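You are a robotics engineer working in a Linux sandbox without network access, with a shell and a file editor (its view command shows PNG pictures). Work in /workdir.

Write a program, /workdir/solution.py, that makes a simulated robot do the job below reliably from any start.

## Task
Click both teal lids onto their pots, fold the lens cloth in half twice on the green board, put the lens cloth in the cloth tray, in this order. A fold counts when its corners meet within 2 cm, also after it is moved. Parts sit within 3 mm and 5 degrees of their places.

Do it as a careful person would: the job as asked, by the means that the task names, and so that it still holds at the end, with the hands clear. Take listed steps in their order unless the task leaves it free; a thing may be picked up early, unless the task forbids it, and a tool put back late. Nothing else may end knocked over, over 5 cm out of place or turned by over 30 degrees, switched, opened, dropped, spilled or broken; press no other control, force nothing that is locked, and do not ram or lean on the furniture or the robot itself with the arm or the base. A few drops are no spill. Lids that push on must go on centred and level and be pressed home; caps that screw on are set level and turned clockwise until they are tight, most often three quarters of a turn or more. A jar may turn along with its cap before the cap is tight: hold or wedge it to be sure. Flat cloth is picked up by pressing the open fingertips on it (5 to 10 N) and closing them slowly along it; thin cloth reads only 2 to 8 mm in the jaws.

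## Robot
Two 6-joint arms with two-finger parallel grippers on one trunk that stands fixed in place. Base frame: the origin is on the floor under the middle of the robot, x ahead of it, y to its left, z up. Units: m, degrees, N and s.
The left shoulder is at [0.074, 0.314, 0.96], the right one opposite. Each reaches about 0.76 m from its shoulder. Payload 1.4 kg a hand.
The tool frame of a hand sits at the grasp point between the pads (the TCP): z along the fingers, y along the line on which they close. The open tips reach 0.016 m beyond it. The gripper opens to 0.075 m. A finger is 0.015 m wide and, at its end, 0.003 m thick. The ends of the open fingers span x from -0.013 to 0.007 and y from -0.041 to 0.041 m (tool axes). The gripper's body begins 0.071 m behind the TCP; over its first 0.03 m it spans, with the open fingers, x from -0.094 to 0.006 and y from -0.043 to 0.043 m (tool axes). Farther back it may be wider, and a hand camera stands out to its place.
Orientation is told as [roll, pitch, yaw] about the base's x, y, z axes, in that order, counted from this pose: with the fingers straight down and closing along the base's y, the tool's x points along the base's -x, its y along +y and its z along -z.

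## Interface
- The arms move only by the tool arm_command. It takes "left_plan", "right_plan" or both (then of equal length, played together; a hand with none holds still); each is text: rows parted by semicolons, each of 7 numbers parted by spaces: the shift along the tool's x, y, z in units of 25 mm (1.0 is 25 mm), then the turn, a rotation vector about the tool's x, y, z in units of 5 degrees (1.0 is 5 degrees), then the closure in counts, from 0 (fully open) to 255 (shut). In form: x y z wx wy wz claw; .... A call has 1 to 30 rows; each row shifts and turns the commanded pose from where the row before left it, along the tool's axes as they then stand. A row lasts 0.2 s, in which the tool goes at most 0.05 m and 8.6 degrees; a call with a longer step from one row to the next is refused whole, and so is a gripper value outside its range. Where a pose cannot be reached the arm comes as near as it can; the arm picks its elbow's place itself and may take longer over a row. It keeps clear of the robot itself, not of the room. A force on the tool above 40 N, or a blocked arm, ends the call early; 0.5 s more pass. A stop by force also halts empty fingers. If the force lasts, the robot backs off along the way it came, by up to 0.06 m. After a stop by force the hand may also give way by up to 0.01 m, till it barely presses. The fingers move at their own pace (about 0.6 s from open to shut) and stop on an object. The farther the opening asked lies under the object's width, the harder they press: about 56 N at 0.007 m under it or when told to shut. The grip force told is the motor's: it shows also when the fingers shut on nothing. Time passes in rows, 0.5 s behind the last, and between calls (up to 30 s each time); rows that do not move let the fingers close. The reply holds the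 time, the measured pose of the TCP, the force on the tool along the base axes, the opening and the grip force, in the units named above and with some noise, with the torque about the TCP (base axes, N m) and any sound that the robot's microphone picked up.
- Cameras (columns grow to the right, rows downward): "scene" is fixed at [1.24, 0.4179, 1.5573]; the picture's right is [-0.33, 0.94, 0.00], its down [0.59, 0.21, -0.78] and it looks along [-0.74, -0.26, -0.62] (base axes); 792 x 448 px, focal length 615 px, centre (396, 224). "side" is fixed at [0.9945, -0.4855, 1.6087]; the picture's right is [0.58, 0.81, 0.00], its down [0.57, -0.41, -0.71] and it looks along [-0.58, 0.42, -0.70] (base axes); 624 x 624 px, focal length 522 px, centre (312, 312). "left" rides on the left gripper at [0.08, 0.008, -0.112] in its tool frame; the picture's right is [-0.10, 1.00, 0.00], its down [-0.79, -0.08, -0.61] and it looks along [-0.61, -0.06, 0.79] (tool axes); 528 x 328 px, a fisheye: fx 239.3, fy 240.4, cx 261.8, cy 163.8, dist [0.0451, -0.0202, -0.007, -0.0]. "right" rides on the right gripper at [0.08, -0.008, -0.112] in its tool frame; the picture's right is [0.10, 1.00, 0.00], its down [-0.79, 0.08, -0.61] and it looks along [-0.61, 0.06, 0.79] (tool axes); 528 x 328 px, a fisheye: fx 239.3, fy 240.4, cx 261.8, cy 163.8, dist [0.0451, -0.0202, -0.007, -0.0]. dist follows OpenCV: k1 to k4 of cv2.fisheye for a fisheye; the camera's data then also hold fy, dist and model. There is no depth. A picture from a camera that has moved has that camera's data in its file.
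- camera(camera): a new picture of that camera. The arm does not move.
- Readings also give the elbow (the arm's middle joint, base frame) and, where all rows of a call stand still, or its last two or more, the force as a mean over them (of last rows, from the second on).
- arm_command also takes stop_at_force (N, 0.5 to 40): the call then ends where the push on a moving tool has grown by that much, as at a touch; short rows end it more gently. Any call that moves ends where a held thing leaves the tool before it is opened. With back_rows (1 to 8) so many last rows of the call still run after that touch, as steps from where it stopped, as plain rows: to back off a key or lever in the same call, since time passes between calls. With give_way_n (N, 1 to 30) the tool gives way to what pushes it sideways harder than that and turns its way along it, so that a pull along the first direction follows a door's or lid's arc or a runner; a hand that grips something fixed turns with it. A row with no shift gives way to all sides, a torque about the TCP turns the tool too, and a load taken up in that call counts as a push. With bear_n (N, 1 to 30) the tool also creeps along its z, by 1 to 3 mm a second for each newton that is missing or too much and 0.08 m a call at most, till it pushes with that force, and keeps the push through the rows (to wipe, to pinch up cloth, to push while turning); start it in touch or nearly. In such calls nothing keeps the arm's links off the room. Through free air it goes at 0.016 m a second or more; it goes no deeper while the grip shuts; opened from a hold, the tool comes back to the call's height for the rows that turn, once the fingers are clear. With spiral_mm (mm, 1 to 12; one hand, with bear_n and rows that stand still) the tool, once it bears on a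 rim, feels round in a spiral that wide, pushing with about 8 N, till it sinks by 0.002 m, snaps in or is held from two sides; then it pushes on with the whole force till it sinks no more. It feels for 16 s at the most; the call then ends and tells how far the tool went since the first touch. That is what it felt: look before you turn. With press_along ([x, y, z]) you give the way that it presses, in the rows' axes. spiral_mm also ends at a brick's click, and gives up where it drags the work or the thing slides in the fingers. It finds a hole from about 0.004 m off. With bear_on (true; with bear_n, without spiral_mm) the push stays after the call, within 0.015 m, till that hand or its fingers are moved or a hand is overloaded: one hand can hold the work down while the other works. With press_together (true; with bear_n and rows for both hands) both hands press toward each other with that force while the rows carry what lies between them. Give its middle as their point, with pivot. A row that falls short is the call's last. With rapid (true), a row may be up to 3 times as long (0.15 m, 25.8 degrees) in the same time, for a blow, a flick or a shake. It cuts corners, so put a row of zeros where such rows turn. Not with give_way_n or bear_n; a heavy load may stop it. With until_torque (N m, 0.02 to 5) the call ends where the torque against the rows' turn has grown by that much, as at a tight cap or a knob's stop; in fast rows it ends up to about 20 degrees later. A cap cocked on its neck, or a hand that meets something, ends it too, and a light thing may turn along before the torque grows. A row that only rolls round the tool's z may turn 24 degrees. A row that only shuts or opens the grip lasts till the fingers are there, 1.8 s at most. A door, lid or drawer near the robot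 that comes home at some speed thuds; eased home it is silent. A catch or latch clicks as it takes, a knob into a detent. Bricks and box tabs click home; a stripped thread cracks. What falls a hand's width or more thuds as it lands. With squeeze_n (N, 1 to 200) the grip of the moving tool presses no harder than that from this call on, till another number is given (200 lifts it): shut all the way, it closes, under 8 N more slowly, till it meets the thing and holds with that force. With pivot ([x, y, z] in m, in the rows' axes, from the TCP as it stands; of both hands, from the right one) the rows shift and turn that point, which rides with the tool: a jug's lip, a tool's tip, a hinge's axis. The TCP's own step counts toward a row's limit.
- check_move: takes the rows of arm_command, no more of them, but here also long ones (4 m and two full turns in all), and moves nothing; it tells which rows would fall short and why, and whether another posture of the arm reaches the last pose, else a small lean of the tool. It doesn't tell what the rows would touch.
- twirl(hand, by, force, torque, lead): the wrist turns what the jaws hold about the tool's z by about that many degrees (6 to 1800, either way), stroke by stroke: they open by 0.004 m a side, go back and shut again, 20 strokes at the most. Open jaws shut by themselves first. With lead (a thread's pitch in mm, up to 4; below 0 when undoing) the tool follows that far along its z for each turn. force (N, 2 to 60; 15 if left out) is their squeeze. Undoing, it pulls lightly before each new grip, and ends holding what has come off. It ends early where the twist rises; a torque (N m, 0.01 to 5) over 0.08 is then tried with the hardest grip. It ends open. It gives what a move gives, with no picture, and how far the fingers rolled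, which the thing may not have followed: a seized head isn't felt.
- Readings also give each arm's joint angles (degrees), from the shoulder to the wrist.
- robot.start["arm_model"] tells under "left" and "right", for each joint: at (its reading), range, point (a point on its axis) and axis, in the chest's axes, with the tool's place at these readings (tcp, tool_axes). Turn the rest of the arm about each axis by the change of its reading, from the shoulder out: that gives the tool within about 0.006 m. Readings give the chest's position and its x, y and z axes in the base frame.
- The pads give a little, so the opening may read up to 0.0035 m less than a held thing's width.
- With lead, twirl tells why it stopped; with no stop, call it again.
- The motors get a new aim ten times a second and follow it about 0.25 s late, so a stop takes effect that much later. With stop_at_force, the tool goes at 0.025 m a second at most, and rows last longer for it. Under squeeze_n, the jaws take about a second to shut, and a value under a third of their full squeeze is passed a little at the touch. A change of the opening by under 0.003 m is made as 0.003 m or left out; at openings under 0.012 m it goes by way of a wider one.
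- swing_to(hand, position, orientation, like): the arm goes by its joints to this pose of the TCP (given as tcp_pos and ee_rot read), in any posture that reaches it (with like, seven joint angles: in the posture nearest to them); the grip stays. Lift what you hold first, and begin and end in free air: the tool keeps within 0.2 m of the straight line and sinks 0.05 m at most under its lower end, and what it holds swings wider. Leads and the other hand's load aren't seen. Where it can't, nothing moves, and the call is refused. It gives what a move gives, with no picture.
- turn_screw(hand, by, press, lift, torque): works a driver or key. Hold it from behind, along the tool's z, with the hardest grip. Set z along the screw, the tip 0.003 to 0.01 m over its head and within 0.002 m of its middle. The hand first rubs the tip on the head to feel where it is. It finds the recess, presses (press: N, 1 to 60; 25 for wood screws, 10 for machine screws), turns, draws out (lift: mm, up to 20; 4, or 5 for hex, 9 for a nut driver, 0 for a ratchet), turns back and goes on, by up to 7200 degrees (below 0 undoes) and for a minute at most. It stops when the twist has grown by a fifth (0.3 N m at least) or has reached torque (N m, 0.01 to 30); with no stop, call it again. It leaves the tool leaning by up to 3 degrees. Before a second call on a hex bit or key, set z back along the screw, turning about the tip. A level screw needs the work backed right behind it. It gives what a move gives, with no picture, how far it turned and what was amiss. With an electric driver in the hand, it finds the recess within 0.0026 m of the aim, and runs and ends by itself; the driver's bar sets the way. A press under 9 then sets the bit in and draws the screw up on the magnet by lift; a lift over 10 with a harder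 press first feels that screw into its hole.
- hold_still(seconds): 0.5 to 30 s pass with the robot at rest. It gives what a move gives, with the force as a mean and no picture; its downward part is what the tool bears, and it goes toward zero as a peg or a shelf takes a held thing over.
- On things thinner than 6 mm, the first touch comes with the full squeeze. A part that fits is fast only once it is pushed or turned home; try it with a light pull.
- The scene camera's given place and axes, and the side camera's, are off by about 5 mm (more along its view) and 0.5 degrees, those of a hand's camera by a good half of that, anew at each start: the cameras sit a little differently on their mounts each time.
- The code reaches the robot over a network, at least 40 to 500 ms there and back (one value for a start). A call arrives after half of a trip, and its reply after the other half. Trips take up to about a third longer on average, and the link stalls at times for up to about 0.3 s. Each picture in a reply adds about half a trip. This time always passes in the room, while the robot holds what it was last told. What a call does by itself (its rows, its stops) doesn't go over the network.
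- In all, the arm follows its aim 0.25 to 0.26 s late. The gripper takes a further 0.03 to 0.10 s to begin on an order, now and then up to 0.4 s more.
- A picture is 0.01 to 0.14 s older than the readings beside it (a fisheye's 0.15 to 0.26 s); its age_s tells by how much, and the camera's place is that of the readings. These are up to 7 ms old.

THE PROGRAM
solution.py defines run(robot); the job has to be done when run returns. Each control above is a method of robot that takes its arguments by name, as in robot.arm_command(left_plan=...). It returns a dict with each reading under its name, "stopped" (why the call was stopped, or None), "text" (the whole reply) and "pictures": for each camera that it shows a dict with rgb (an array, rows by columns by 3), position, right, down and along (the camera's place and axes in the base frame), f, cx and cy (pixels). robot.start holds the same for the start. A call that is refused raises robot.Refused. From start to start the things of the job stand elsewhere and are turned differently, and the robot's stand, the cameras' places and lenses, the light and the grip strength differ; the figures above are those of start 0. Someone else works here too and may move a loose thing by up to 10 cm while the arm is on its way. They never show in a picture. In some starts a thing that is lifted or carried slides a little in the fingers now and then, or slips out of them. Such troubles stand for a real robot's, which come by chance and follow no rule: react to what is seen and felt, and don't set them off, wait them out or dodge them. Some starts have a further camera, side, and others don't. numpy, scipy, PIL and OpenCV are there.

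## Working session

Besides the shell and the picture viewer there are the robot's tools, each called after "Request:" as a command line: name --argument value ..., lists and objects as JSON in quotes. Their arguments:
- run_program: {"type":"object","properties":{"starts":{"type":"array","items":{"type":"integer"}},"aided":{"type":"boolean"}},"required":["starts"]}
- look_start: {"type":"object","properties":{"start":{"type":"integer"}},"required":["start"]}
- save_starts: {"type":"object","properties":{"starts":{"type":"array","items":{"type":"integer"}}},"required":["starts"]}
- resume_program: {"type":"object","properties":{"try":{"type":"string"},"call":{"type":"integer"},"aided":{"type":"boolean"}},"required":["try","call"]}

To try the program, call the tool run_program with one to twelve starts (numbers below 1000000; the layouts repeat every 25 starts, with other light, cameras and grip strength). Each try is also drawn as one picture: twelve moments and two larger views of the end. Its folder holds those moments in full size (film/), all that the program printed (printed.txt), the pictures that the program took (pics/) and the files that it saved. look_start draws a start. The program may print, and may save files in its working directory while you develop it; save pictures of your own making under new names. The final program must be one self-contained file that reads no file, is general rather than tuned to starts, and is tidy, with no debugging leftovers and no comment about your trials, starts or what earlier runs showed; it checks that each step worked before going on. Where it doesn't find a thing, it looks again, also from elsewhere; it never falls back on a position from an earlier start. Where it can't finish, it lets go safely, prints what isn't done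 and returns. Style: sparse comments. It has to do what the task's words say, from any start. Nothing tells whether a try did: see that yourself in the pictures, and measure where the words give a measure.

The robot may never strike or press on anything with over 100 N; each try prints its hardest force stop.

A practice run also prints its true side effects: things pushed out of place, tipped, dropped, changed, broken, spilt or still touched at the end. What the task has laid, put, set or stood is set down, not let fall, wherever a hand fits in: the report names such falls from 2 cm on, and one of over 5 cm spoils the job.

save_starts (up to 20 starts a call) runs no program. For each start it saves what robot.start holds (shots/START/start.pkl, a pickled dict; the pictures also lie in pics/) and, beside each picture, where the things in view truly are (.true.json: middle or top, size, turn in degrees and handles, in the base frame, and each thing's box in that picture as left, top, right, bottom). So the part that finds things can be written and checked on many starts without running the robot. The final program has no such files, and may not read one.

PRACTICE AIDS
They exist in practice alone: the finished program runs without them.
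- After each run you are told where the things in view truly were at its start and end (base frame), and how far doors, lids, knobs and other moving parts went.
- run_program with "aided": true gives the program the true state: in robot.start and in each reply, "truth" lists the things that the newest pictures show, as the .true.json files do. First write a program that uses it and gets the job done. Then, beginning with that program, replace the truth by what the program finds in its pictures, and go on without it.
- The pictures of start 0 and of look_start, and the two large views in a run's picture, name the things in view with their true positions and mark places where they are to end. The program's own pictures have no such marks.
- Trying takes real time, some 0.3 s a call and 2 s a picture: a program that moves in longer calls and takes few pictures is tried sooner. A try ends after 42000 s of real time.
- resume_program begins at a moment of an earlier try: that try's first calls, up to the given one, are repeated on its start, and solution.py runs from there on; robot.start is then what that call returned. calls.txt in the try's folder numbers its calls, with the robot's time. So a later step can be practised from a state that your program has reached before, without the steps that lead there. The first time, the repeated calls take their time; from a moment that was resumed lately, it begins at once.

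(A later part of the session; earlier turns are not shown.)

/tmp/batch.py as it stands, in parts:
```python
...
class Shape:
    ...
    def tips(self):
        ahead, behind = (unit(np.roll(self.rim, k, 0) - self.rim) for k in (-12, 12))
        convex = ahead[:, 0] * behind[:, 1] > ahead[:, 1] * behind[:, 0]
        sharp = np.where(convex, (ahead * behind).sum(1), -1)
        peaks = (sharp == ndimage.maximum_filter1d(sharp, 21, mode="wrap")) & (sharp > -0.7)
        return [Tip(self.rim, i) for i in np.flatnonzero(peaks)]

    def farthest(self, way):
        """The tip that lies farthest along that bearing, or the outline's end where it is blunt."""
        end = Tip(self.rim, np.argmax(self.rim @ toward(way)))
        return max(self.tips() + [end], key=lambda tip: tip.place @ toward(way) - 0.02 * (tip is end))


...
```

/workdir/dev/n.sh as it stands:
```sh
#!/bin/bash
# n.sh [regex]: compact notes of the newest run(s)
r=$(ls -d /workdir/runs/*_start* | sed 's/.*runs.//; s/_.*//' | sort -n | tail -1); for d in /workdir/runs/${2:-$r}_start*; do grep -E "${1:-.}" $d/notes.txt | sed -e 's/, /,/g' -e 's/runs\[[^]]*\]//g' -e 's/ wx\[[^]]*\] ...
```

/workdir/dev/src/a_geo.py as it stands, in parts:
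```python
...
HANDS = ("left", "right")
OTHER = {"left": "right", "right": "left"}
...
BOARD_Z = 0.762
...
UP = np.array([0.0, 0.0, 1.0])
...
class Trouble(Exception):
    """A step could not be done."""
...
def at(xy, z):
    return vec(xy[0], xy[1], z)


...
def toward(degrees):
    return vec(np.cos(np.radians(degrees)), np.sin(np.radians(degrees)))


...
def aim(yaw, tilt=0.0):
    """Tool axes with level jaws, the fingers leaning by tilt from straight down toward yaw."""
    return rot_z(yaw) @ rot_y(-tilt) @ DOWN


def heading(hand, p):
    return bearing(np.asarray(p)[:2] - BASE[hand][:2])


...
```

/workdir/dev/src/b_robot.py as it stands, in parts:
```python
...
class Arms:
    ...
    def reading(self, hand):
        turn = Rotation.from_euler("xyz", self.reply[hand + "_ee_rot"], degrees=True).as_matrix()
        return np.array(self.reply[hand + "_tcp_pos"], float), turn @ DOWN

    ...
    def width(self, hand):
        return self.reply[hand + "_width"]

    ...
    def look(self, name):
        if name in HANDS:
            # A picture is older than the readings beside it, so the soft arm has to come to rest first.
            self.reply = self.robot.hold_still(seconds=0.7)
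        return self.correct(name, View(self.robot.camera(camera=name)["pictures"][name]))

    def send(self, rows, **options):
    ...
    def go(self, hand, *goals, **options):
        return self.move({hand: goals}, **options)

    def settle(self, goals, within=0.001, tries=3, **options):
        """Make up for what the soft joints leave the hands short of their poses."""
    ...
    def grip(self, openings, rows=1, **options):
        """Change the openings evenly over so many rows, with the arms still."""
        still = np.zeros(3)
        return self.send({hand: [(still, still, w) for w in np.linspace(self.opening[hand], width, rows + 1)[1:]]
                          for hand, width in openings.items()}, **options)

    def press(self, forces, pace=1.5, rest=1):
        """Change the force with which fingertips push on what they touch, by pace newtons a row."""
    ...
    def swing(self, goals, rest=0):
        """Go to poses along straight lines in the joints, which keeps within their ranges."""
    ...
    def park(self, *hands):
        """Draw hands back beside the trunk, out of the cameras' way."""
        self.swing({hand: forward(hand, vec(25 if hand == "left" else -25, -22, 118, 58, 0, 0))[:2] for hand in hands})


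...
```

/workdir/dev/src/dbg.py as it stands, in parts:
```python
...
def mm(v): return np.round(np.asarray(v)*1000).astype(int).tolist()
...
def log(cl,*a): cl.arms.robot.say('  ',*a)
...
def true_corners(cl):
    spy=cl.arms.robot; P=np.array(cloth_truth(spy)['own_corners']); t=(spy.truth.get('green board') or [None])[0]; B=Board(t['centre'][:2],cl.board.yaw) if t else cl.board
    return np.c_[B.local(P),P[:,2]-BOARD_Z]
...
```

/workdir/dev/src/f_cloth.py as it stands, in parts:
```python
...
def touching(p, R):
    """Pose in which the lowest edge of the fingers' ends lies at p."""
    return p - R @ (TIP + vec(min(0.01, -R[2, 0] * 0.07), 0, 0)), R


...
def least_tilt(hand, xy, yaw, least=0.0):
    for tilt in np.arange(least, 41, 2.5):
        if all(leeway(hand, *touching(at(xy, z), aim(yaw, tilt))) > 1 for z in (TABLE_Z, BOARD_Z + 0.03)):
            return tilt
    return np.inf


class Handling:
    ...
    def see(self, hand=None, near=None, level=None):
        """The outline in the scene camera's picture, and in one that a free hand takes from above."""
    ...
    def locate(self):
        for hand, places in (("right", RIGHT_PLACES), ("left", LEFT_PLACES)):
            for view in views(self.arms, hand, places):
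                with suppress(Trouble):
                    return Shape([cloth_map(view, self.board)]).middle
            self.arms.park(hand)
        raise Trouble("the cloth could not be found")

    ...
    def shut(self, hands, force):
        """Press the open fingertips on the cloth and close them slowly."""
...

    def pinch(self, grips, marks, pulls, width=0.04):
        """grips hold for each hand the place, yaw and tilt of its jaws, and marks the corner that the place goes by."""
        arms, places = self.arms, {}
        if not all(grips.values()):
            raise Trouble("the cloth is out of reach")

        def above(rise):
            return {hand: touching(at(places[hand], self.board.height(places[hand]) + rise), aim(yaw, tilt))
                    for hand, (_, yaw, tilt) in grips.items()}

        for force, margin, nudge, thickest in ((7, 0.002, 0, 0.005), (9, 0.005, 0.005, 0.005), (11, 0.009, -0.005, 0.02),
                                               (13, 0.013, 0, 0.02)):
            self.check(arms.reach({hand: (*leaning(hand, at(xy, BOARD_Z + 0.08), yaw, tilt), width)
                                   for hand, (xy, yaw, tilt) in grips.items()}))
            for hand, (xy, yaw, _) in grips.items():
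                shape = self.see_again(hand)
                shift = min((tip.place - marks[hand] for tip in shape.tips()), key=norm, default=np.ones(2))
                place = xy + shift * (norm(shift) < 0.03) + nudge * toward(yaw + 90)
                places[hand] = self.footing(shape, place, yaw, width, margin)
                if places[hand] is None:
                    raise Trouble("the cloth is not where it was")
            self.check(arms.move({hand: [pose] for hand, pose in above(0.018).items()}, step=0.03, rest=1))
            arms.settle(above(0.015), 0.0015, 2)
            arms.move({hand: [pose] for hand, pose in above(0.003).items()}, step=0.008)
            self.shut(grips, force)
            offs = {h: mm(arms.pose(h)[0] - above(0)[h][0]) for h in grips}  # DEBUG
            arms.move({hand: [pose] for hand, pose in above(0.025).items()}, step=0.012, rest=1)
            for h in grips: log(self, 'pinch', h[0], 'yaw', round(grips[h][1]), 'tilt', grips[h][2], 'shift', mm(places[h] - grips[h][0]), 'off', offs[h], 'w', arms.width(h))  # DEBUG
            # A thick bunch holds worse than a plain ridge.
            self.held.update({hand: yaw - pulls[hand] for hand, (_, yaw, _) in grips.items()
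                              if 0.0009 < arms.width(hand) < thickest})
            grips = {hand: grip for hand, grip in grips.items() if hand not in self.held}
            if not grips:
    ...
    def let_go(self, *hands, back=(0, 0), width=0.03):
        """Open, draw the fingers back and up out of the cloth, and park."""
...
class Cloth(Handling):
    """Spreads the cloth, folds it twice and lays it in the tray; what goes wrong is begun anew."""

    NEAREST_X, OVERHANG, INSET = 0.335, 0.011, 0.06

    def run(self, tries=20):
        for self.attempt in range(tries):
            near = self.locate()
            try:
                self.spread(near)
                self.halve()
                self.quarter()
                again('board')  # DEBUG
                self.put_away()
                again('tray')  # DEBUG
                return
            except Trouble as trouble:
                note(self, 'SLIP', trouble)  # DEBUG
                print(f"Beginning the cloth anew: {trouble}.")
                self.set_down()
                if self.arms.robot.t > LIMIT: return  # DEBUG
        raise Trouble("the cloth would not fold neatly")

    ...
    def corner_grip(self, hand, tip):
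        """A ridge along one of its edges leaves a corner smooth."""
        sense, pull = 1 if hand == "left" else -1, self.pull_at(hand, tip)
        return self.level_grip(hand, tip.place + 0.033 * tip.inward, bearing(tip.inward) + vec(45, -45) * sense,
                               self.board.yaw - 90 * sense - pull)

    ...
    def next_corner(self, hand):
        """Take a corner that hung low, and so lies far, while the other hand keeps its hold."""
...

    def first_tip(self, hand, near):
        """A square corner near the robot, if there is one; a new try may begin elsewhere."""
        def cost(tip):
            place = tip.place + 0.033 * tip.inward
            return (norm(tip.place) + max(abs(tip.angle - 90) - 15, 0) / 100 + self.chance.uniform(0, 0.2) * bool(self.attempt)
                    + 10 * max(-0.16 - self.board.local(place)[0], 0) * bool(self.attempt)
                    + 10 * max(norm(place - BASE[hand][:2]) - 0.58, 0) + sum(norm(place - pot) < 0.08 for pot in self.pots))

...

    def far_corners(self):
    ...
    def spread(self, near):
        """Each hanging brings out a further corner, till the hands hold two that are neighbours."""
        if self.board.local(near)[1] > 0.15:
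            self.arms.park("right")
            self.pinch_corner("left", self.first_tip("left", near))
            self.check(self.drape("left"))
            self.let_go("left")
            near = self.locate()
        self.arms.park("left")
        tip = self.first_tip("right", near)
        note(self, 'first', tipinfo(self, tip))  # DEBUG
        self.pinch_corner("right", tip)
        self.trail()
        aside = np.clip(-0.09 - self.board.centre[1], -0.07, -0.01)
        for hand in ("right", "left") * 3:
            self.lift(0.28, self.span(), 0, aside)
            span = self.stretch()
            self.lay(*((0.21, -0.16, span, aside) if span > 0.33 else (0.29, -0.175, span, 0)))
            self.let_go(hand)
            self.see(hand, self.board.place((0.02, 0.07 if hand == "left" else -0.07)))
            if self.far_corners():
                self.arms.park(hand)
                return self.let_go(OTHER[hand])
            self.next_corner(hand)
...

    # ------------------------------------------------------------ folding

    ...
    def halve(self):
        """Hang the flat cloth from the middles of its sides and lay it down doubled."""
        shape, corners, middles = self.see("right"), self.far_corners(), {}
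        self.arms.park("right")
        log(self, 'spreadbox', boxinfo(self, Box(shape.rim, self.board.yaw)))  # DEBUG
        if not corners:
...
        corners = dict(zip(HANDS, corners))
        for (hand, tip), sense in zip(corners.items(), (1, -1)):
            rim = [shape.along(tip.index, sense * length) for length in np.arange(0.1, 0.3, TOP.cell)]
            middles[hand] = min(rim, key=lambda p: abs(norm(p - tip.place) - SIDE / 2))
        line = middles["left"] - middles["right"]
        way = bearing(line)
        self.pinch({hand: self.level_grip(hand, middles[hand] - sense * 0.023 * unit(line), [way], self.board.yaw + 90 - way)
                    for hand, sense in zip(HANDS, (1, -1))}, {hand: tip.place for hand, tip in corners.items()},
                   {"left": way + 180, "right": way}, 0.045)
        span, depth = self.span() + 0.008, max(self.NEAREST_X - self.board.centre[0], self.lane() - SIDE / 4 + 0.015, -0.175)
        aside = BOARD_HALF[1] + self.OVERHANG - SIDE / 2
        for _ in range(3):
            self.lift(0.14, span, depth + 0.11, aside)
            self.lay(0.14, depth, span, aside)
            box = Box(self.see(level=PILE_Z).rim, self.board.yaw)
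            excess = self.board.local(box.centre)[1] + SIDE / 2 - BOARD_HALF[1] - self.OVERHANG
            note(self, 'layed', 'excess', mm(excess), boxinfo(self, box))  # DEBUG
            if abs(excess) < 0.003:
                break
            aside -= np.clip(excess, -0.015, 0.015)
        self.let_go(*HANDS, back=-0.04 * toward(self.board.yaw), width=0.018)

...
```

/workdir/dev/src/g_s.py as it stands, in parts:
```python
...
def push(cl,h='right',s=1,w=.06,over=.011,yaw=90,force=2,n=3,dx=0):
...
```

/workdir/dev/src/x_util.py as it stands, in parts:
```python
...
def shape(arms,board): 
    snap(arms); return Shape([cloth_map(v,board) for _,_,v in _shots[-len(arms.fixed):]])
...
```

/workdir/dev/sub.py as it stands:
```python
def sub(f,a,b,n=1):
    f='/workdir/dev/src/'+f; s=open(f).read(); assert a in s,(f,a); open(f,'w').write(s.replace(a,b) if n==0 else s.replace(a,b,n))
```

View /workdir/dev/s1.png

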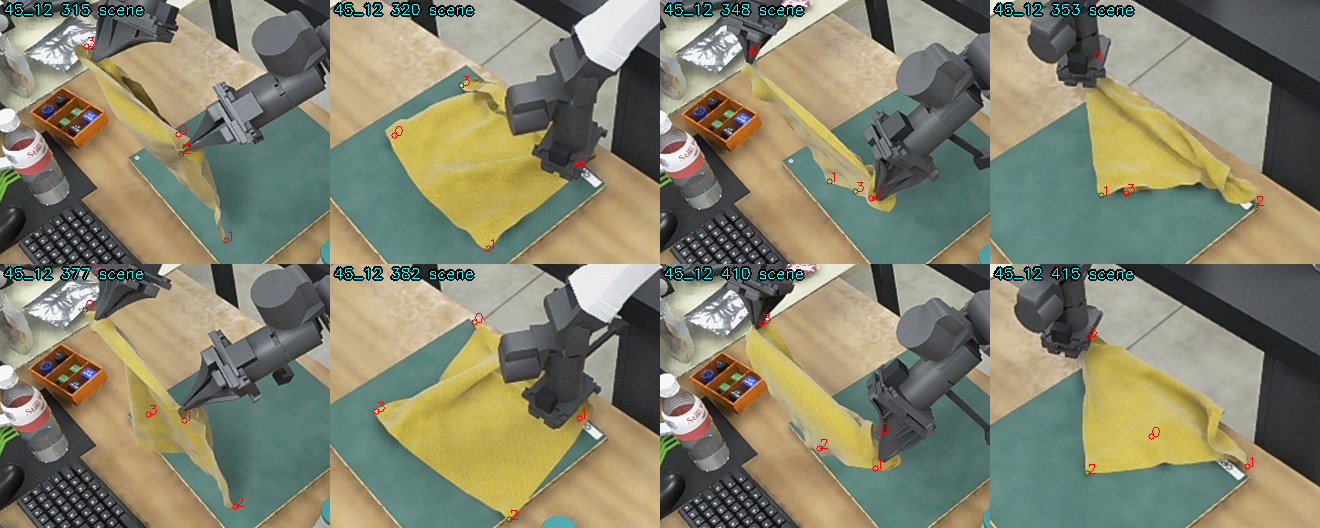

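```bash
cd /workdir/dev; cat >> src/g_u.py <<'E'
def corners_now(cl):
    cl.arms.look('scene'); return str(mm(true_corners(cl))).replace(' ','')
def peel(cl,forces,swipes):
    a=cl.arms; B=cl.board; a.park(*HANDS); log(cl,'start',corners_now(cl))
    h='right'
    for force in forces:
        tip=cl.see(h).farthest(B.yaw-45); xy,yaw,tilt=cl.corner_grip(h,tip)
        ab=lambda rise: touching(at(xy,BOARD_Z+rise),aim(yaw,tilt))
        a.swing({h:(*ab(.06),.04)}); a.go(h,ab(.018),rest=1); a.settle({h:ab(.015)},.0015,2); a.go(h,ab(.004),step=.008)
        cl.shut([h],force); a.go(h,ab(.05),step=.012,rest=1); log(cl,'pinch',force,a.width(h),corners_now(cl))
        a.go(h,ab(.012),step=.012); a.grip({h:.035},3); a.go(h,ab(.08)); a.park(h); log(cl,'  after',corners_now(cl))
    h='left'
    for force in swipes:
        tip=cl.see(h).farthest(B.yaw+45); xy=tip.place+.03*tip.inward; yaw=heading(h,xy); tilt=least_tilt(h,xy,yaw)
        ab=lambda rise,d=0: touching(at(xy+d*toward(B.yaw+180),BOARD_Z+rise),aim(yaw,tilt))
        a.swing({h:(*ab(.06),.0)}); a.go(h,ab(.018),rest=1); a.settle({h:ab(.015)},.0015,2); a.go(h,ab(.004),step=.008)
        a.press({h:-force*UP}); p,R=a.asked[h]; a.send({h:[(R.T@at(toward(B.yaw+180),0)*.008,np.zeros(3),0.)]*5}); log(cl,'swipe',force,a.force(h),corners_now(cl))
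        a.asked[h]=a.reading(h); a.push[h]=np.zeros(3); a.go(h,ab(.06,.04)); a.park(h); log(cl,'  after',corners_now(cl))
E
./x 'reheld(cl); guarded(lambda:peel(cl,(1.5,3,4.5),(1,4)))' g_u.py
```

```text
built
```

Request:
resume_program --try "145_start20" --call 202 --aided true

```text
start 20: the program ran to its end; ended at 431 s after 96 calls; force stops 0; side effects: none; picture: runs/147_start20/film.png
truly, at the start (base frame, m): lens pad holder middle [0.555, 0.238, 0.774], turned -90.0 degrees; teal lid middle [0.425, 0.248, 0.756], turned -89.0 degrees; teal lid middle [0.451, 0.178, 0.756], turned -94.0 degrees; lens cloth middle [0.459, -0.35, 0.768], its own corners [[0.558, -0.321, 0.76], [0.531, -0.405, 0.751], [0.473, -0.389, 0.785], [0.388, -0.283, 0.751]], 27% lying open; green board top [0.52, -0.065, 0.762], turned -95.0 degrees; cloth tray top [0.465, 0.473, 0.754], turned -84.0 degrees; cloth tray middle [0.465, 0.473, 0.76], turned -84.0 degrees; green board middle [0.52, -0.065, 0.756], turned -95.0 degrees
truly, at the end (base frame, m): lens pad holder middle [0.553, 0.238, 0.774], turned -90.0 degrees; teal lid middle [0.553, 0.278, 0.797], turned -82.0 degrees; teal lid middle [0.553, 0.198, 0.797], turned -133.0 degrees; lens cloth middle [0.433, -0.035, 0.767], its own corners [[0.482, 0.109, 0.763], [0.475, 0.121, 0.765], [0.482, -0.19, 0.768], [0.502, -0.185, 0.763]], 46% lying open; green board top [0.52, -0.065, 0.762], turned -95.0 degrees; cloth tray top [0.465, 0.473, 0.754], turned -84.0 degrees; cloth tray middle [0.465, 0.473, 0.76], turned -84.0 degrees; antistatic bag middle [0.38, -0.66, 0.761], turned -100.0 degrees; antistatic bag middle [0.55, -0.635, 0.77], turned -78.0 degrees; relay middle [0.649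, -0.396, 0.765], turned -82.0 degrees
```

```bash
cd /workdir/dev; C=200 ./n.sh
```

```text
[3] start [[-25,187,1],[-23,187,0],[-29,-129,5],[-28,-128,6]]
[18] pinch 1.5 0.0022 [[6,162,1],[-24,187,1],[-29,-128,6],[-32,-123,29]]
[23] after [[6,162,1],[-24,188,1],[-29,-128,5],[-20,-125,5]]
[39] pinch 3 0.002 [[17,147,1],[-24,188,3],[-28,-128,6],[-34,-124,27]]
[44] after [[17,147,1],[-24,188,3],[-28,-128,5],[-10,-123,2]]
[59] pinch 4.5 0.002 [[18,147,1],[-23,184,3],[-29,-128,7],[-24,-123,22]]
[64] after [[18,147,1],[-23,184,3],[-29,-129,6],[-8,-121,1]]
[77] swipe 1 [ 2.  -1.1  1.8] [[-5,154,1],[-32,182,1],[-29,-129,6],[-8,-121,1]]
[80] after [[-1,156,1],[-32,184,1],[-29,-129,6],[-8,-121,1]]
[93] swipe 4 [ 3.7 -0.8  4.4] [[-11,158,1],[-37,180,1],[-29,-129,6],[-8,-121,1]]
[96] after [[-53,170,1],[-61,181,3],[-27,-128,6],[-7,-121,1]]
```

```bash
cd /workdir/dev; python3 - <<'E'
from sub import sub
f='f_cloth.py'
sub(f,'''    def pinch(self, grips, marks, pulls, width=0.04):
        """grips hold for each hand the place, yaw and tilt of its jaws, and marks the corner that the place goes by."""
''','''    def pinch(self, grips, marks, pulls, width=0.04, force=3.5):
        """grips hold for each hand the place, yaw and tilt of its jaws, and marks the corner that the place goes by.

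        A light press takes the top layer alone; each further try presses harder, and a little farther in.
        """
''')
sub(f,'''        for force, margin, nudge, thickest in ((7, 0.002, 0, 0.005), (9, 0.005, 0.005, 0.005), (11, 0.009, -0.005, 0.02),
                                               (13, 0.013, 0, 0.02)):
''','''        for harder, margin, nudge, thickest in ((0, 0.002, 0, 0.005), (2.5, 0.005, 0.005, 0.005),
                                                (5, 0.009, -0.005, 0.02), (7, 0.013, 0, 0.02)):
''')
sub(f,"self.shut(grips, force)","self.shut(grips, force + harder)")
sub(f,'''{"left": way + 180, "right": way}, 0.045)''','''{"left": way + 180, "right": way}, 0.045, 7)
        self.folded = True''')
sub(f,'''        """A square corner near the robot, if there is one; a new try may begin elsewhere."""
''','''        """The open corner of a folded cloth, else a square one near the robot; a new try may begin elsewhere."""
''')
sub(f,'''        return min(self.see(hand, near).tips() + [self.shape.farthest(180)], key=cost)
''','''        shape, folded, self.folded = self.see(hand, near), self.folded, False
        return shape.farthest(self.board.yaw - 45) if folded else min(shape.tips() + [shape.farthest(180)], key=cost)
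''')
sub(f,"    NEAREST_X, OVERHANG, INSET = 0.335, 0.011, 0.06\n","    NEAREST_X, OVERHANG, INSET = 0.335, 0.011, 0.06\n    folded = False\n")
sub(f,'''for hand in ("right", "left") * 3:''','''for hand in ("right", "left", "left", "right", "right", "left"):''')
sub(f,'''                return self.let_go(OTHER[hand])
            self.next_corner(hand)
        raise Trouble("the cloth did not spread flat")
''','''                return self.let_go(OTHER[hand])
            if hops:
                self.next_corner(hand)
        raise Trouble("the cloth did not spread flat")
''')
sub(f,'''for hand in ("right", "left", "left", "right", "right", "left"):
''','''hops = ["right", "left", "left", "right", "right", "left"]
        while hops:
            hand = hops.pop(0)
''')
E
./x 'reheld(cl); LIMIT=0; cl.folded=True; AGAIN.append("board"); guarded(cl.run)' g_u.py
```

```text
built
```

Request:
resume_program --try "146_start2" --call 279 --aided true

```text
start 2: the program ran to its end; ended at 611 s after 91 calls; force stops 0; side effects: none; picture: runs/148_start2/film.png
truly, at the start (base frame, m): lens pad holder middle [0.572, 0.31, 0.774], turned 7.0 degrees; teal lid middle [0.448, 0.355, 0.756], turned -97.0 degrees; teal lid middle [0.429, 0.282, 0.756], turned -96.0 degrees; lens cloth middle [0.476, -0.309, 0.769], its own corners [[0.568, -0.243, 0.757], [0.55, -0.348, 0.751], [0.53, -0.355, 0.769], [0.346, -0.274, 0.753]], 29% lying open; green board top [0.541, 0.052, 0.762], turned -89.0 degrees; cloth tray top [0.47, 0.565, 0.754], turned -73.0 degrees; cloth tray middle [0.47, 0.565, 0.76], turned -73.0 degrees; green board middle [0.541, 0.052, 0.756], turned -89.0 degrees
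truly, at the end (base frame, m): lens pad holder middle [0.572, 0.31, 0.774], turned 7.0 degrees; teal lid middle [0.612, 0.315, 0.797], turned -119.0 degrees; teal lid middle [0.532, 0.305, 0.797], turned -77.0 degrees; lens cloth middle [0.498, -0.244, 0.763], its own corners [[0.494, -0.111, 0.783], [0.483, -0.189, 0.75], [0.557, -0.324, 0.751], [0.443, -0.165, 0.751]], 21% lying open; green board top [0.54, 0.051, 0.762], turned -88.0 degrees; cloth tray top [0.47, 0.565, 0.754], turned -73.0 degrees; antistatic bag middle [0.38, -0.56, 0.761], turned -100.0 degrees; cloth tray middle [0.47, 0.565, 0.76], turned -73.0 degrees; grey instrument box middle [0.215, -0.725, 0.845], turned -86.0 degrees; antistatic bag middle [0.55, -0.535, 0.77], turned -78.0 degrees; stubby power driver middle [0.493, -0.675, 0.772], turned -28.0 degrees; relay middle [0.649, -0.296, 0.765], turned -82.0 degrees; capacitor middle [0.664, -0.379, 0.77], turned -82.0 degrees; terminal block middle [0.657, -0.338, 0.76], turned -82.0 degrees
Beginning the cloth anew: no corner came out.
```

```bash
cd /workdir/dev; C=170 ./n.sh | grep -v hung
```

```text
[20] pinch l yaw -76 tilt 0.0 shift [0,-5] off [3,2,9] w 0.0
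[32] pinch l yaw -76 tilt 0.0 shift [0,-2] off [1,2,10] w 0.0018
[46] first tip[-173,17] a112  c0:79 [[-104,-21],[-28,-146],[-37,78],[-58,103]] open 0.3 top 56
[57] pinch r yaw -23 tilt 2.5 shift [1,9] off [0,-2,9] w 0.0021
[65] trail tip[32,-147] a95  c0:44 dist208 [[-10,-137],[-9,-231],[-11,-248],[-58,-226]] open 0.24 top 49 r:w0.0021
[74] trail tip[-42,-137] a84  c0:21 dist197 [[-32,-119],[-36,-208],[28,-299],[-78,-183]] open 0.2 top 48 r:w0.0021
[83] trail tip[-43,-187] a125  c0:28 dist144 [[-50,-161],[-65,-238],[-9,-375],[-99,-210]] open 0.19 top 49 r:w0.0021
[85] SLIP no corner came out [[-50,-161],[-65,-238],[-9,-375],[-99,-210]] open 0.19 top 49 r:w0.0021
```

```bash
cd /workdir/dev; python3 - <<'E'
from sub import sub
f='f_cloth.py'
sub(f,'''    def first_tip(self, hand, near):
        """The open corner of a folded cloth, else a square one near the robot; a new try may begin elsewhere."""
''','''    def first_tip(self, hand, near):
        """The corner known to lie free, else a square one near the robot; a new try may begin elsewhere."""
''')
sub(f,'''        shape, folded, self.folded = self.see(hand, near), self.folded, False
        return shape.farthest(self.board.yaw - 45) if folded else min(shape.tips() + [shape.farthest(180)], key=cost)
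''','''        shape, way, self.free_corner = self.see(hand, near), self.free_corner, None
        return shape.farthest(self.board.yaw + way) if way else min(shape.tips() + [shape.farthest(180)], key=cost)
''')
sub(f,"        self.folded = True","        self.free_corner = -45")
sub(f,"    folded = False\n","    free_corner = None  # The way, on the board, in which a corner is known to lie on top.\n")
sub(f,'''            near = self.locate()
        self.arms.park("left")''','''            near, self.free_corner = self.locate(), -90
        self.arms.park("left")''')
E
./x 'ld=Lids(arms,board); ld.run(); cl.pots=ld.pressed; arms.robot.say("lids",arms.robot.lids()); LIMIT=arms.robot.t+800; AGAIN.append("tray" if int(run_key())%3==0 else "board"); guarded(cl.run)'
```

```text
built
```

Request:
run_program --starts '[5,6,8,9,11,14,18,22,7,21,24,10]' --aided true

```text
start 5: the program ran to its end; ended at 1188 s after 797 calls; force stops 0; side effects: none; picture: runs/149_start5/film.png
truly, at the start (base frame, m): lens pad holder middle [0.48, 0.22, 0.774], turned -97.0 degrees; teal lid middle [0.392, 0.256, 0.756], turned -82.0 degrees; teal lid middle [0.376, 0.174, 0.756], turned -92.0 degrees; lens cloth middle [0.427, -0.42, 0.769], its own corners [[0.541, -0.418, 0.751], [0.458, -0.487, 0.752], [0.46, -0.465, 0.792], [0.368, -0.289, 0.751]], 26% lying open; green board top [0.454, -0.082, 0.762], turned -85.0 degrees; cloth tray top [0.419, 0.457, 0.754], turned -72.0 degrees; green board middle [0.454, -0.082, 0.756], turned -85.0 degrees; cloth tray middle [0.419, 0.457, 0.76], turned -72.0 degrees; memory chip middle [0.604, 0.594, 0.757], turned -90.0 degrees; relay middle [0.599, -0.396, 0.765], turned -82.0 degrees; microchip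 middle [0.604, 0.646, 0.757], turned -90.0 degrees
truly, at the end (base frame, m): lens pad holder middle [0.48, 0.221, 0.774], turned -97.0 degrees; teal lid middle [0.485, 0.26, 0.797], turned -80.0 degrees; teal lid middle [0.475, 0.181, 0.797], turned -87.0 degrees; lens cloth middle [0.364, -0.063, 0.768], its own corners [[0.514, -0.114, 0.777], [0.283, -0.151, 0.791], [0.285, 0.044, 0.777], [0.487, 0.083, 0.766]], 60% lying open; green board top [0.454, -0.082, 0.762], turned -85.0 degrees; cloth tray top [0.419, 0.457, 0.754], turned -72.0 degrees; cloth tray middle [0.419, 0.457, 0.76], turned -72.0 degrees; antistatic bag middle [0.33, -0.66, 0.761], turned -100.0 degrees; antistatic bag middle [0.5, -0.635, 0.77], turned -78.0 degrees; relay middle [0.599, -0.396, 0.765], turned -82.0 degrees; terminal block middle [0.607, -0.438, 0.76], turned -82.0 degrees; capacitor middle [0.614, -0.479, 0.77], turned -82.0 degrees; open parts tray middle [0.625, -0.435, 0.767], turned -82.0 degrees; relay middle [0.635, -0.391, 0.765], turned -82.0 degrees; terminal block middle [0.639, -0.433, 0.76], turned -82.0 degrees; green board middle [0.454, -0.082, 0.756], turned -85.0 degrees
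Beginning the cloth anew: again.
Beginning the cloth anew: no further corner is in reach.
Beginning the cloth anew: no further corner is in reach.
Beginning the cloth anew: no further corner is in reach.

start 6: the program ran to its end; ended at 1227 s after 854 calls; force stops 0; side effects: none; picture: runs/149_start6/film.png
truly, at the start (base frame, m): lens pad holder middle [0.564, 0.164, 0.774], turned -130.0 degrees; teal lid middle [0.439, 0.204, 0.756], turned -101.0 degrees; teal lid middle [0.42, 0.111, 0.756], turned -92.0 degrees; lens cloth middle [0.485, -0.4, 0.779], its own corners [[0.571, -0.355, 0.751], [0.537, -0.451, 0.751], [0.508, -0.426, 0.8], [0.421, -0.329, 0.751]], 22% lying open; green board top [0.501, -0.119, 0.762], turned -89.0 degrees; cloth tray top [0.449, 0.39, 0.754], turned -85.0 degrees; green board middle [0.501, -0.119, 0.756], turned -89.0 degrees; cloth tray middle [0.449, 0.39, 0.76], turned -85.0 degrees; relay middle [0.649, -0.446, 0.765], turned -82.0 degrees
truly, at the end (base frame, m): lens pad holder middle [0.561, 0.165, 0.774], turned -130.0 degrees; teal lid middle [0.536, 0.134, 0.797], turned -106.0 degrees; teal lid middle [0.587, 0.195, 0.797], turned -77.0 degrees; lens cloth middle [0.462, 0.406, 0.757], its own corners [[0.531, 0.332, 0.755], [0.545, 0.333, 0.756], [0.543, 0.338, 0.765], [0.524, 0.333, 0.755]], 27% lying open; green board top [0.501, -0.12, 0.762], turned -89.0 degrees; cloth tray top [0.449, 0.39, 0.754], turned -85.0 degrees; cloth tray middle [0.449, 0.39, 0.76], turned -85.0 degrees; antistatic bag middle [0.38, -0.71, 0.761], turned -100.0 degrees; green board middle [0.501, -0.12, 0.756], turned -89.0 degrees; relay middle [0.649, -0.446, 0.765], turned -82.0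 degrees
Beginning the cloth anew: again.
Beginning the cloth anew: the folds came undone.

start 8: the program ran to its end; ended at 1229 s after 832 calls; force stops 0; side effects: none; picture: runs/149_start8/film.png
truly, at the start (base frame, m): lens pad holder middle [0.548, 0.194, 0.774], turned -89.0 degrees; teal lid middle [0.439, 0.269, 0.756], turned -108.0 degrees; teal lid middle [0.451, 0.156, 0.756], turned -110.0 degrees; lens cloth middle [0.478, -0.4, 0.774], its own corners [[0.576, -0.399, 0.757], [0.509, -0.465, 0.751], [0.507, -0.44, 0.76], [0.416, -0.283, 0.751]], 27% lying open; green board top [0.514, -0.088, 0.762], turned -92.0 degrees; cloth tray top [0.478, 0.444, 0.754], turned -87.0 degrees; cloth tray middle [0.478, 0.444, 0.76], turned -87.0 degrees; green board middle [0.514, -0.088, 0.756], turned -92.0 degrees
truly, at the end (base frame, m): lens pad holder middle [0.547, 0.194, 0.774], turned -90.0 degrees; teal lid middle [0.547, 0.234, 0.797], turned -111.0 degrees; teal lid middle [0.547, 0.154, 0.797], turned -166.0 degrees; lens cloth middle [0.439, -0.086, 0.764], its own corners [[0.284, -0.002, 0.73], [0.532, 0.012, 0.763], [0.608, -0.223, 0.763], [0.306, -0.225, 0.751]], 77% lying open; green board top [0.514, -0.088, 0.762], turned -92.0 degrees; cloth tray top [0.478, 0.444, 0.754], turned -87.0 degrees; cloth tray middle [0.478, 0.444, 0.76], turned -87.0 degrees; antistatic bag middle [0.38, -0.66, 0.761], turned -100.0 degrees; antistatic bag middle [0.55, -0.635, 0.77], turned -78.0 degrees; relay middle [0.649, -0.396, 0.765], turned -82.0 degrees; terminal block middle [0.657, -0.438, 0.76], turned -82.0 degrees
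Beginning the cloth anew: again.
Beginning the cloth anew: out of reach in row 20 (row 20: the arm would meet the other arm; short by 0.028 m and 7.0 degrees).
Beginning the cloth anew: no further corner is in reach.
Beginning the cloth anew: no further corner is in reach.
Beginning the cloth anew: the cloth did not spread flat.

start 9: the program ran to its end; ended at 1056 s after 709 calls; force stops 0; side effects: none; picture: runs/149_start9/film.png
truly, at the start (base frame, m): lens pad holder middle [0.547, 0.153, 0.774], turned -90.0 degrees; teal lid middle [0.418, 0.221, 0.756], turned -73.0 degrees; teal lid middle [0.462, 0.141, 0.756], turned -77.0 degrees; lens cloth middle [0.473, -0.387, 0.771], its own corners [[0.576, -0.346, 0.756], [0.539, -0.44, 0.752], [0.475, -0.41, 0.798], [0.385, -0.319, 0.751]], 27% lying open; green board top [0.524, -0.128, 0.762], turned -91.0 degrees; cloth tray top [0.479, 0.432, 0.754], turned -90.0 degrees; cloth tray middle [0.479, 0.432, 0.76], turned -90.0 degrees; green board middle [0.524, -0.128, 0.756], turned -91.0 degrees
truly, at the end (base frame, m): lens pad holder middle [0.546, 0.153, 0.774], turned -91.0 degrees; teal lid middle [0.547, 0.193, 0.797], turned -68.0 degrees; teal lid middle [0.546, 0.113, 0.797], turned -77.0 degrees; lens cloth middle [0.487, 0.444, 0.757], its own corners [[0.552, 0.364, 0.755], [0.557, 0.375, 0.761], [0.558, 0.368, 0.763], [0.555, 0.364, 0.756]], 27% lying open; green board top [0.524, -0.129, 0.762], turned -90.0 degrees; cloth tray top [0.479, 0.432, 0.754], turned -90.0 degrees; cloth tray middle [0.479, 0.432, 0.76], turned -90.0 degrees; antistatic bag middle [0.38, -0.71, 0.761], turned -100.0 degrees; green board middle [0.524, -0.129, 0.756],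 turned -90.0 degrees; relay middle [0.649, -0.446, 0.765], turned -82.0 degrees
Beginning the cloth anew: again.
Beginning the cloth anew: no further corner is in reach.

start 11: the program crashed; ended at 444 s after 260 calls; force stops 0; side effects: none; picture: runs/149_start11/film.png
truly, at the start (base frame, m): lens pad holder middle [0.573, 0.148, 0.774], turned 27.0 degrees; teal lid middle [0.443, 0.152, 0.756], turned -73.0 degrees; teal lid middle [0.45, 0.078, 0.756], turned -90.0 degrees; lens cloth middle [0.47, -0.491, 0.769], its own corners [[0.58, -0.481, 0.757], [0.509, -0.554, 0.751], [0.493, -0.543, 0.776], [0.395, -0.391, 0.751]], 27% lying open; green board top [0.504, -0.162, 0.762], turned -93.0 degrees; cloth tray top [0.48, 0.358, 0.754], turned -96.0 degrees; cloth tray middle [0.48, 0.358, 0.76], turned -96.0 degrees; green board middle [0.504, -0.162, 0.756], turned -93.0 degrees; memory chip middle [0.654, 0.494, 0.757], turned -90.0 degrees; microchip middle [0.654, 0.546, 0.757], turned -90.0 degrees
truly, at the end (base frame, m): lens pad holder middle [0.64, 0.082, 0.774], turned 26.0 degrees; teal lid middle [0.439, 0.175, 0.756], turned -72.0 degrees; teal lid middle [0.45, 0.078, 0.756], turned -91.0 degrees; lens cloth middle [0.47, -0.491, 0.769], its own corners [[0.58, -0.481, 0.757], [0.509, -0.554, 0.751], [0.493, -0.543, 0.776], [0.395, -0.391, 0.751]], 27% lying open; green board top [0.504, -0.162, 0.762], turned -93.0 degrees; cloth tray top [0.48, 0.358, 0.754], turned -96.0 degrees; cloth tray middle [0.48, 0.358, 0.76], turned -96.0 degrees; green board middle [0.504, -0.162, 0.756], turned -93.0 degrees; memory chip middle [0.654, 0.494, 0.757], turned -90.0 degrees; chip tray middle [0.67, 0.52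, 0.753], turned -90.0 degrees; memory chip middle [0.686, 0.52, 0.757], turned -90.0 degrees; microchip middle [0.654, 0.546, 0.757], turned -90.0 degrees; antistatic bag middle [0.38, -0.76, 0.761], turned -100.0 degrees
Traceback (most recent call last):
  File "solution.py", line 1710, in run
    arms,board=begin(robot); cl=Cloth(arms,board); ld=Lids(arms,board); ld.run(); cl.pots=ld.pressed; arms.robot.say("lids",arms.robot.lids()); LIMIT=arms.robot.t+800; AGAIN.append("tray" if int(run_key())%3==0 else "board"); guarded(cl.run)
                                                                        ~~~~~~^^
  File "solution.py", line 800, in run
    raise Trouble("a lid would not go onto its pot")
<run_path>.Trouble: a lid would not go onto its pot

start 14: the program ran to its end; ended at 958 s after 663 calls; force stops 0; side effects: none; picture: runs/149_start14/film.png
truly, at the start (base frame, m): lens pad holder middle [0.504, 0.243, 0.774], turned -92.0 degrees; teal lid middle [0.428, 0.288, 0.756], turned -83.0 degrees; teal lid middle [0.39, 0.185, 0.756], turned -72.0 degrees; lens cloth middle [0.413, -0.36, 0.775], its own corners [[0.491, -0.296, 0.751], [0.473, -0.401, 0.751], [0.45, -0.374, 0.796], [0.296, -0.306, 0.751]], 27% lying open; green board top [0.469, -0.078, 0.762], turned -86.0 degrees; cloth tray top [0.445, 0.468, 0.754], turned -93.0 degrees; cloth tray middle [0.445, 0.468, 0.76], turned -93.0 degrees; green board middle [0.469, -0.078, 0.756], turned -86.0 degrees; memory chip middle [0.604, 0.594, 0.757], turned -90.0 degrees
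truly, at the end (base frame, m): lens pad holder middle [0.503, 0.244, 0.774], turned -91.0 degrees; teal lid middle [0.504, 0.284, 0.797], turned -82.0 degrees; teal lid middle [0.502, 0.204, 0.797], turned -62.0 degrees; lens cloth middle [0.392, -0.085, 0.767], its own corners [[0.33, -0.231, 0.772], [0.536, -0.227, 0.77], [0.504, 0.08, 0.765], [0.319, 0.01, 0.79]], 71% lying open; green board top [0.469, -0.078, 0.762], turned -86.0 degrees; cloth tray top [0.445, 0.468, 0.754], turned -93.0 degrees; cloth tray middle [0.445, 0.468, 0.76], turned -93.0 degrees; antistatic bag middle [0.33, -0.66, 0.761], turned -100.0 degrees; antistatic bag middle [0.5, -0.635, 0.77], turned -78.0 degrees; relay middle [0.599, -0.396, 0.765], turned -82.0 degrees; terminal block middle [0.607, -0.438, 0.76], turned -82.0 degrees; capacitor middle [0.614, -0.479, 0.77], turned -82.0 degrees; open parts tray middle [0.625, -0.435, 0.767], turned -82.0 degrees; relay middle [0.635, -0.391, 0.765], turned -82.0 degrees; terminal block middle [0.639, -0.433, 0.76], turned -82.0 degrees; capacitor middle [0.647, -0.474, 0.77], turned -82.0 degrees
Beginning the cloth anew: the cloth did not spread flat.
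Beginning the cloth anew: the cloth did not spread flat.
Beginning the cloth anew: the cloth did not spread flat.

start 18: the program ran to its end; ended at 1012 s after 717 calls; force stops 0; side effects: none; picture: runs/149_start18/film.png
truly, at the start (base frame, m): lens pad holder middle [0.531, 0.255, 0.774], turned -88.0 degrees; teal lid middle [0.419, 0.338, 0.756], turned -89.0 degrees; teal lid middle [0.438, 0.245, 0.756], turned -96.0 degrees; lens cloth middle [0.494, -0.306, 0.77], its own corners [[0.599, -0.253, 0.761], [0.561, -0.355, 0.753], [0.506, -0.339, 0.78], [0.42, -0.227, 0.751]], 26% lying open; green board top [0.501, -0.021, 0.762], turned -93.0 degrees; cloth tray top [0.491, 0.513, 0.754], turned -87.0 degrees; green board middle [0.501, -0.021, 0.756], turned -93.0 degrees; cloth tray middle [0.491, 0.513, 0.76], turned -87.0 degrees
truly, at the end (base frame, m): lens pad holder middle [0.53, 0.256, 0.774], turned -88.0 degrees; teal lid middle [0.532, 0.216, 0.797], turned -107.0 degrees; teal lid middle [0.529, 0.295, 0.797], turned -89.0 degrees; lens cloth middle [0.386, -0.048, 0.77], its own corners [[0.391, 0.101, 0.763], [0.473, -0.033, 0.763], [0.312, -0.251, 0.751], [0.471, -0.013, 0.776]], 32% lying open; green board top [0.501, -0.021, 0.762], turned -93.0 degrees; cloth tray top [0.491, 0.513, 0.754], turned -87.0 degrees; antistatic bag middle [0.38, -0.61, 0.761], turned -100.0 degrees; cloth tray middle [0.491, 0.513, 0.76], turned -87.0 degrees; antistatic bag middle [0.55, -0.585, 0.77], turned -78.0 degrees; grey instrument box middle [0.215, -0.775, 0.845], turned -86.0 degrees; relay middle [0.649, -0.346, 0.765], turned -82.0 degrees; terminal block middle [0.657, -0.388, 0.76], turned -82.0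 degrees; capacitor middle [0.664, -0.429, 0.77], turned -82.0 degrees; stubby power driver middle [0.493, -0.725, 0.772], turned -28.0 degrees
Beginning the cloth anew: no further corner is in reach.
Beginning the cloth anew: no further corner is in reach.
Beginning the cloth anew: no further corner is in reach.
Beginning the cloth anew: the cloth did not spread flat.
Beginning the cloth anew: no further corner is in reach.

start 22: the program ran to its end; ended at 1275 s after 810 calls; force stops 0; side effects: none; picture: runs/149_start22/film.png
truly, at the start (base frame, m): lens pad holder middle [0.568, 0.178, 0.774], turned 111.0 degrees; teal lid middle [0.454, 0.222, 0.756], turned -84.0 degrees; teal lid middle [0.419, 0.134, 0.756], turned -104.0 degrees; lens cloth middle [0.471, -0.47, 0.767], its own corners [[0.572, -0.431, 0.763], [0.558, -0.523, 0.751], [0.478, -0.501, 0.797], [0.393, -0.409, 0.751]], 27% lying open; green board top [0.494, -0.142, 0.762], turned -89.0 degrees; cloth tray top [0.468, 0.408, 0.754], turned -86.0 degrees; green board middle [0.494, -0.142, 0.756], turned -89.0 degrees; cloth tray middle [0.468, 0.408, 0.76], turned -86.0 degrees
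truly, at the end (base frame, m): lens pad holder middle [0.566, 0.179, 0.774], turned 111.0 degrees; teal lid middle [0.58, 0.142, 0.797], turned -90.0 degrees; teal lid middle [0.552, 0.216, 0.797], turned -88.0 degrees; lens cloth middle [0.478, 0.43, 0.761], its own corners [[0.52, 0.469, 0.774], [0.544, 0.357, 0.767], [0.554, 0.353, 0.755], [0.556, 0.353, 0.755]], 24% lying open; green board top [0.494, -0.143, 0.762], turned -89.0 degrees; cloth tray top [0.468, 0.408, 0.754], turned -86.0 degrees; cloth tray middle [0.468, 0.408, 0.76], turned -86.0 degrees; antistatic bag middle [0.38, -0.71, 0.761], turned -100.0 degrees; green board middle [0.494, -0.143, 0.756], turned -89.0 degrees; relay middle [0.649, -0.446, 0.765], turned -82.0 degrees
Beginning the cloth anew: again.
Beginning the cloth anew: no further corner is in reach.
Beginning the cloth anew: out of reach in row 1 (row 1: the arm would meet the other arm; short by 0.032 m and 3.0 degrees).

start 7: the program ran to its end; ended at 1088 s after 678 calls; force stops 0; side effects: none; picture: runs/149_start7/film.png
truly, at the start (base frame, m): lens pad holder middle [0.591, 0.16, 0.774], turned -89.0 degrees; teal lid middle [0.484, 0.226, 0.756], turned -87.0 degrees; teal lid middle [0.505, 0.114, 0.756], turned -105.0 degrees; lens cloth middle [0.495, -0.408, 0.77], its own corners [[0.592, -0.36, 0.753], [0.571, -0.466, 0.751], [0.52, -0.526, 0.751], [0.403, -0.349, 0.751]], 31% lying open; green board top [0.566, -0.145, 0.762], turned -93.0 degrees; cloth tray top [0.532, 0.411, 0.754], turned -98.0 degrees; green board middle [0.566, -0.145, 0.756], turned -93.0 degrees; cloth tray middle [0.532, 0.411, 0.76], turned -98.0 degrees
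truly, at the end (base frame, m): lens pad holder middle [0.588, 0.16, 0.774], turned -89.0 degrees; teal lid middle [0.589, 0.12, 0.797], turned -96.0 degrees; teal lid middle [0.587, 0.2, 0.797], turned -90.0 degrees; lens cloth middle [0.46, -0.114, 0.765], its own corners [[0.542, 0.036, 0.769], [0.516, -0.271, 0.776], [0.501, -0.283, 0.765], [0.547, 0.029, 0.763]], 49% lying open; green board top [0.565, -0.145, 0.762], turned -93.0 degrees; cloth tray top [0.532, 0.411, 0.754], turned -98.0 degrees; cloth tray middle [0.532, 0.411, 0.76], turned -98.0 degrees; antistatic bag middle [0.43, -0.71, 0.761], turned -100.0 degrees
Beginning the cloth anew: again.
Beginning the cloth anew: the cloth did not spread flat.
Beginning the cloth anew: no further corner is in reach.
Beginning the cloth anew: the fingers did not get under the cloth.

start 21: the program crashed; ended at 509 s after 407 calls; force stops 1, the hardest at 40 N; side effects: none; picture: runs/149_start21/film.png
truly, at the start (base frame, m): lens pad holder middle [0.592, 0.104, 0.774], turned -84.0 degrees; teal lid middle [0.48, 0.151, 0.756], turned -83.0 degrees; teal lid middle [0.494, 0.071, 0.756], turned -98.0 degrees; lens cloth middle [0.509, -0.508, 0.771], its own corners [[0.616, -0.493, 0.759], [0.571, -0.564, 0.751], [0.506, -0.561, 0.781], [0.426, -0.425, 0.751]], 29% lying open; green board top [0.546, -0.179, 0.762], turned -93.0 degrees; cloth tray top [0.546, 0.337, 0.754], turned -92.0 degrees; cloth tray middle [0.546, 0.337, 0.76], turned -92.0 degrees; green board middle [0.546, -0.179, 0.756], turned -93.0 degrees
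truly, at the end (base frame, m): lens pad holder middle [0.479, 0.13, 0.774], turned -35.0 degrees; teal lid middle [0.375, 0.18, 0.756], turned -130.0 degrees; teal lid middle [0.512, 0.107, 0.797], turned -46.0 degrees; lens cloth middle [0.509, -0.508, 0.771], its own corners [[0.616, -0.493, 0.759], [0.571, -0.564, 0.751], [0.506, -0.561, 0.781], [0.426, -0.425, 0.751]], 29% lying open; green board top [0.546, -0.179, 0.762], turned -93.0 degrees; cloth tray top [0.546, 0.337, 0.754], turned -92.0 degrees; cloth tray middle [0.546, 0.337, 0.76], turned -92.0 degrees; green board middle [0.546, -0.179, 0.756], turned -93.0 degrees
Traceback (most recent call last):
  File "solution.py", line 1710, in run
    arms,board=begin(robot); cl=Cloth(arms,board); ld=Lids(arms,board); ld.run(); cl.pots=ld.pressed; arms.robot.say("lids",arms.robot.lids()); LIMIT=arms.robot.t+800; AGAIN.append("tray" if int(run_key())%3==0 else "board"); guarded(cl.run)
                                                                        ~~~~~~^^
  File "solution.py", line 800, in run
    raise Trouble("a lid would not go onto its pot")
<run_path>.Trouble: a lid would not go onto its pot

start 24: the program ran to its end; ended at 899 s after 549 calls; force stops 0; side effects: none; picture: runs/149_start24/film.png
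truly, at the start (base frame, m): lens pad holder middle [0.57, 0.094, 0.774], turned 37.0 degrees; teal lid middle [0.449, 0.153, 0.756], turned -80.0 degrees; teal lid middle [0.442, 0.064, 0.756], turned -69.0 degrees; lens cloth middle [0.465, -0.514, 0.769], its own corners [[0.581, -0.49, 0.755], [0.527, -0.573, 0.752], [0.473, -0.557, 0.779], [0.388, -0.417, 0.751]], 30% lying open; green board top [0.526, -0.183, 0.762], turned -90.0 degrees; cloth tray top [0.461, 0.348, 0.754], turned -83.0 degrees; cloth tray middle [0.461, 0.348, 0.76], turned -83.0 degrees; green board middle [0.526, -0.183, 0.756], turned -90.0 degrees; memory chip middle [0.654, 0.494, 0.757], turned -90.0 degrees; microchip middle [0.654, 0.546, 0.757], turned -90.0 degrees
truly, at the end (base frame, m): lens pad holder middle [0.569, 0.094, 0.774], turned 37.0 degrees; teal lid middle [0.537, 0.07, 0.797], turned -85.0 degrees; teal lid middle [0.601, 0.118, 0.797], turned -56.0 degrees; lens cloth middle [0.408, -0.192, 0.769], its own corners [[0.366, 0.019, 0.767], [0.467, -0.228, 0.766], [0.391, -0.377, 0.751], [0.538, -0.202, 0.769]], 41% lying open; green board top [0.526, -0.183, 0.762], turned -90.0 degrees; cloth tray top [0.461, 0.348, 0.754], turned -83.0 degrees; cloth tray middle [0.461, 0.348, 0.76], turned -83.0 degrees; green board middle [0.526, -0.183, 0.756], turned -90.0 degrees; antistatic bag middle [0.38, -0.76, 0.761], turned -100.0 degrees
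Beginning the cloth anew: no further corner is in reach.
Beginning the cloth anew: no further corner is in reach.
Beginning the cloth anew: no further corner is in reach.
Beginning the cloth anew: no corner came out.
Beginning the cloth anew: no corner came out.
Beginning the cloth anew: no corner came out.
Beginning the cloth anew: no further corner is in reach.

start 10: the program ran to its end; ended at 1043 s after 669 calls; force stops 0; side effects: none; picture: runs/149_start10/film.png
truly, at the start (base frame, m): lens pad holder middle [0.533, 0.321, 0.774], turned -93.0 degrees; teal lid middle [0.433, 0.363, 0.756], turned -96.0 degrees; teal lid middle [0.431, 0.28, 0.756], turned -88.0 degrees; lens cloth middle [0.483, -0.276, 0.771], its own corners [[0.595, -0.248, 0.755], [0.543, -0.323, 0.751], [0.503, -0.309, 0.784], [0.399, -0.207, 0.751]], 24% lying open; green board top [0.5, 0.039, 0.762], turned -93.0 degrees; cloth tray top [0.473, 0.544, 0.754], turned -93.0 degrees; green board middle [0.5, 0.039, 0.756], turned -93.0 degrees; cloth tray middle [0.473, 0.544, 0.76], turned -93.0 degrees
truly, at the end (base frame, m): lens pad holder middle [0.531, 0.321, 0.774], turned -92.0 degrees; teal lid middle [0.53, 0.281, 0.797], turned -108.0 degrees; teal lid middle [0.533, 0.361, 0.797], turned -63.0 degrees; lens cloth middle [0.481, 0.565, 0.76], its own corners [[0.556, 0.501, 0.76], [0.52, 0.48, 0.764], [0.55, 0.495, 0.762], [0.558, 0.496, 0.765]], 25% lying open; green board top [0.5, 0.039, 0.762], turned -93.0 degrees; cloth tray top [0.473, 0.544, 0.754], turned -93.0 degrees; antistatic bag middle [0.38, -0.56, 0.761], turned -100.0 degrees; cloth tray middle [0.473, 0.544, 0.76], turned -93.0 degrees; grey instrument box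 middle [0.215, -0.725, 0.845], turned -86.0 degrees; antistatic bag middle [0.55, -0.535, 0.77], turned -78.0 degrees; stubby power driver middle [0.493, -0.675, 0.772], turned -28.0 degrees; capacitor middle [0.664, -0.379, 0.77], turned -82.0 degrees; relay middle [0.649, -0.296, 0.765], turned -82.0 degrees; terminal block middle [0.657, -0.338, 0.76], turned -82.0 degrees
Beginning the cloth anew: again.
Beginning the cloth anew: no corner came out.
Beginning the cloth anew: no corner came out.
```

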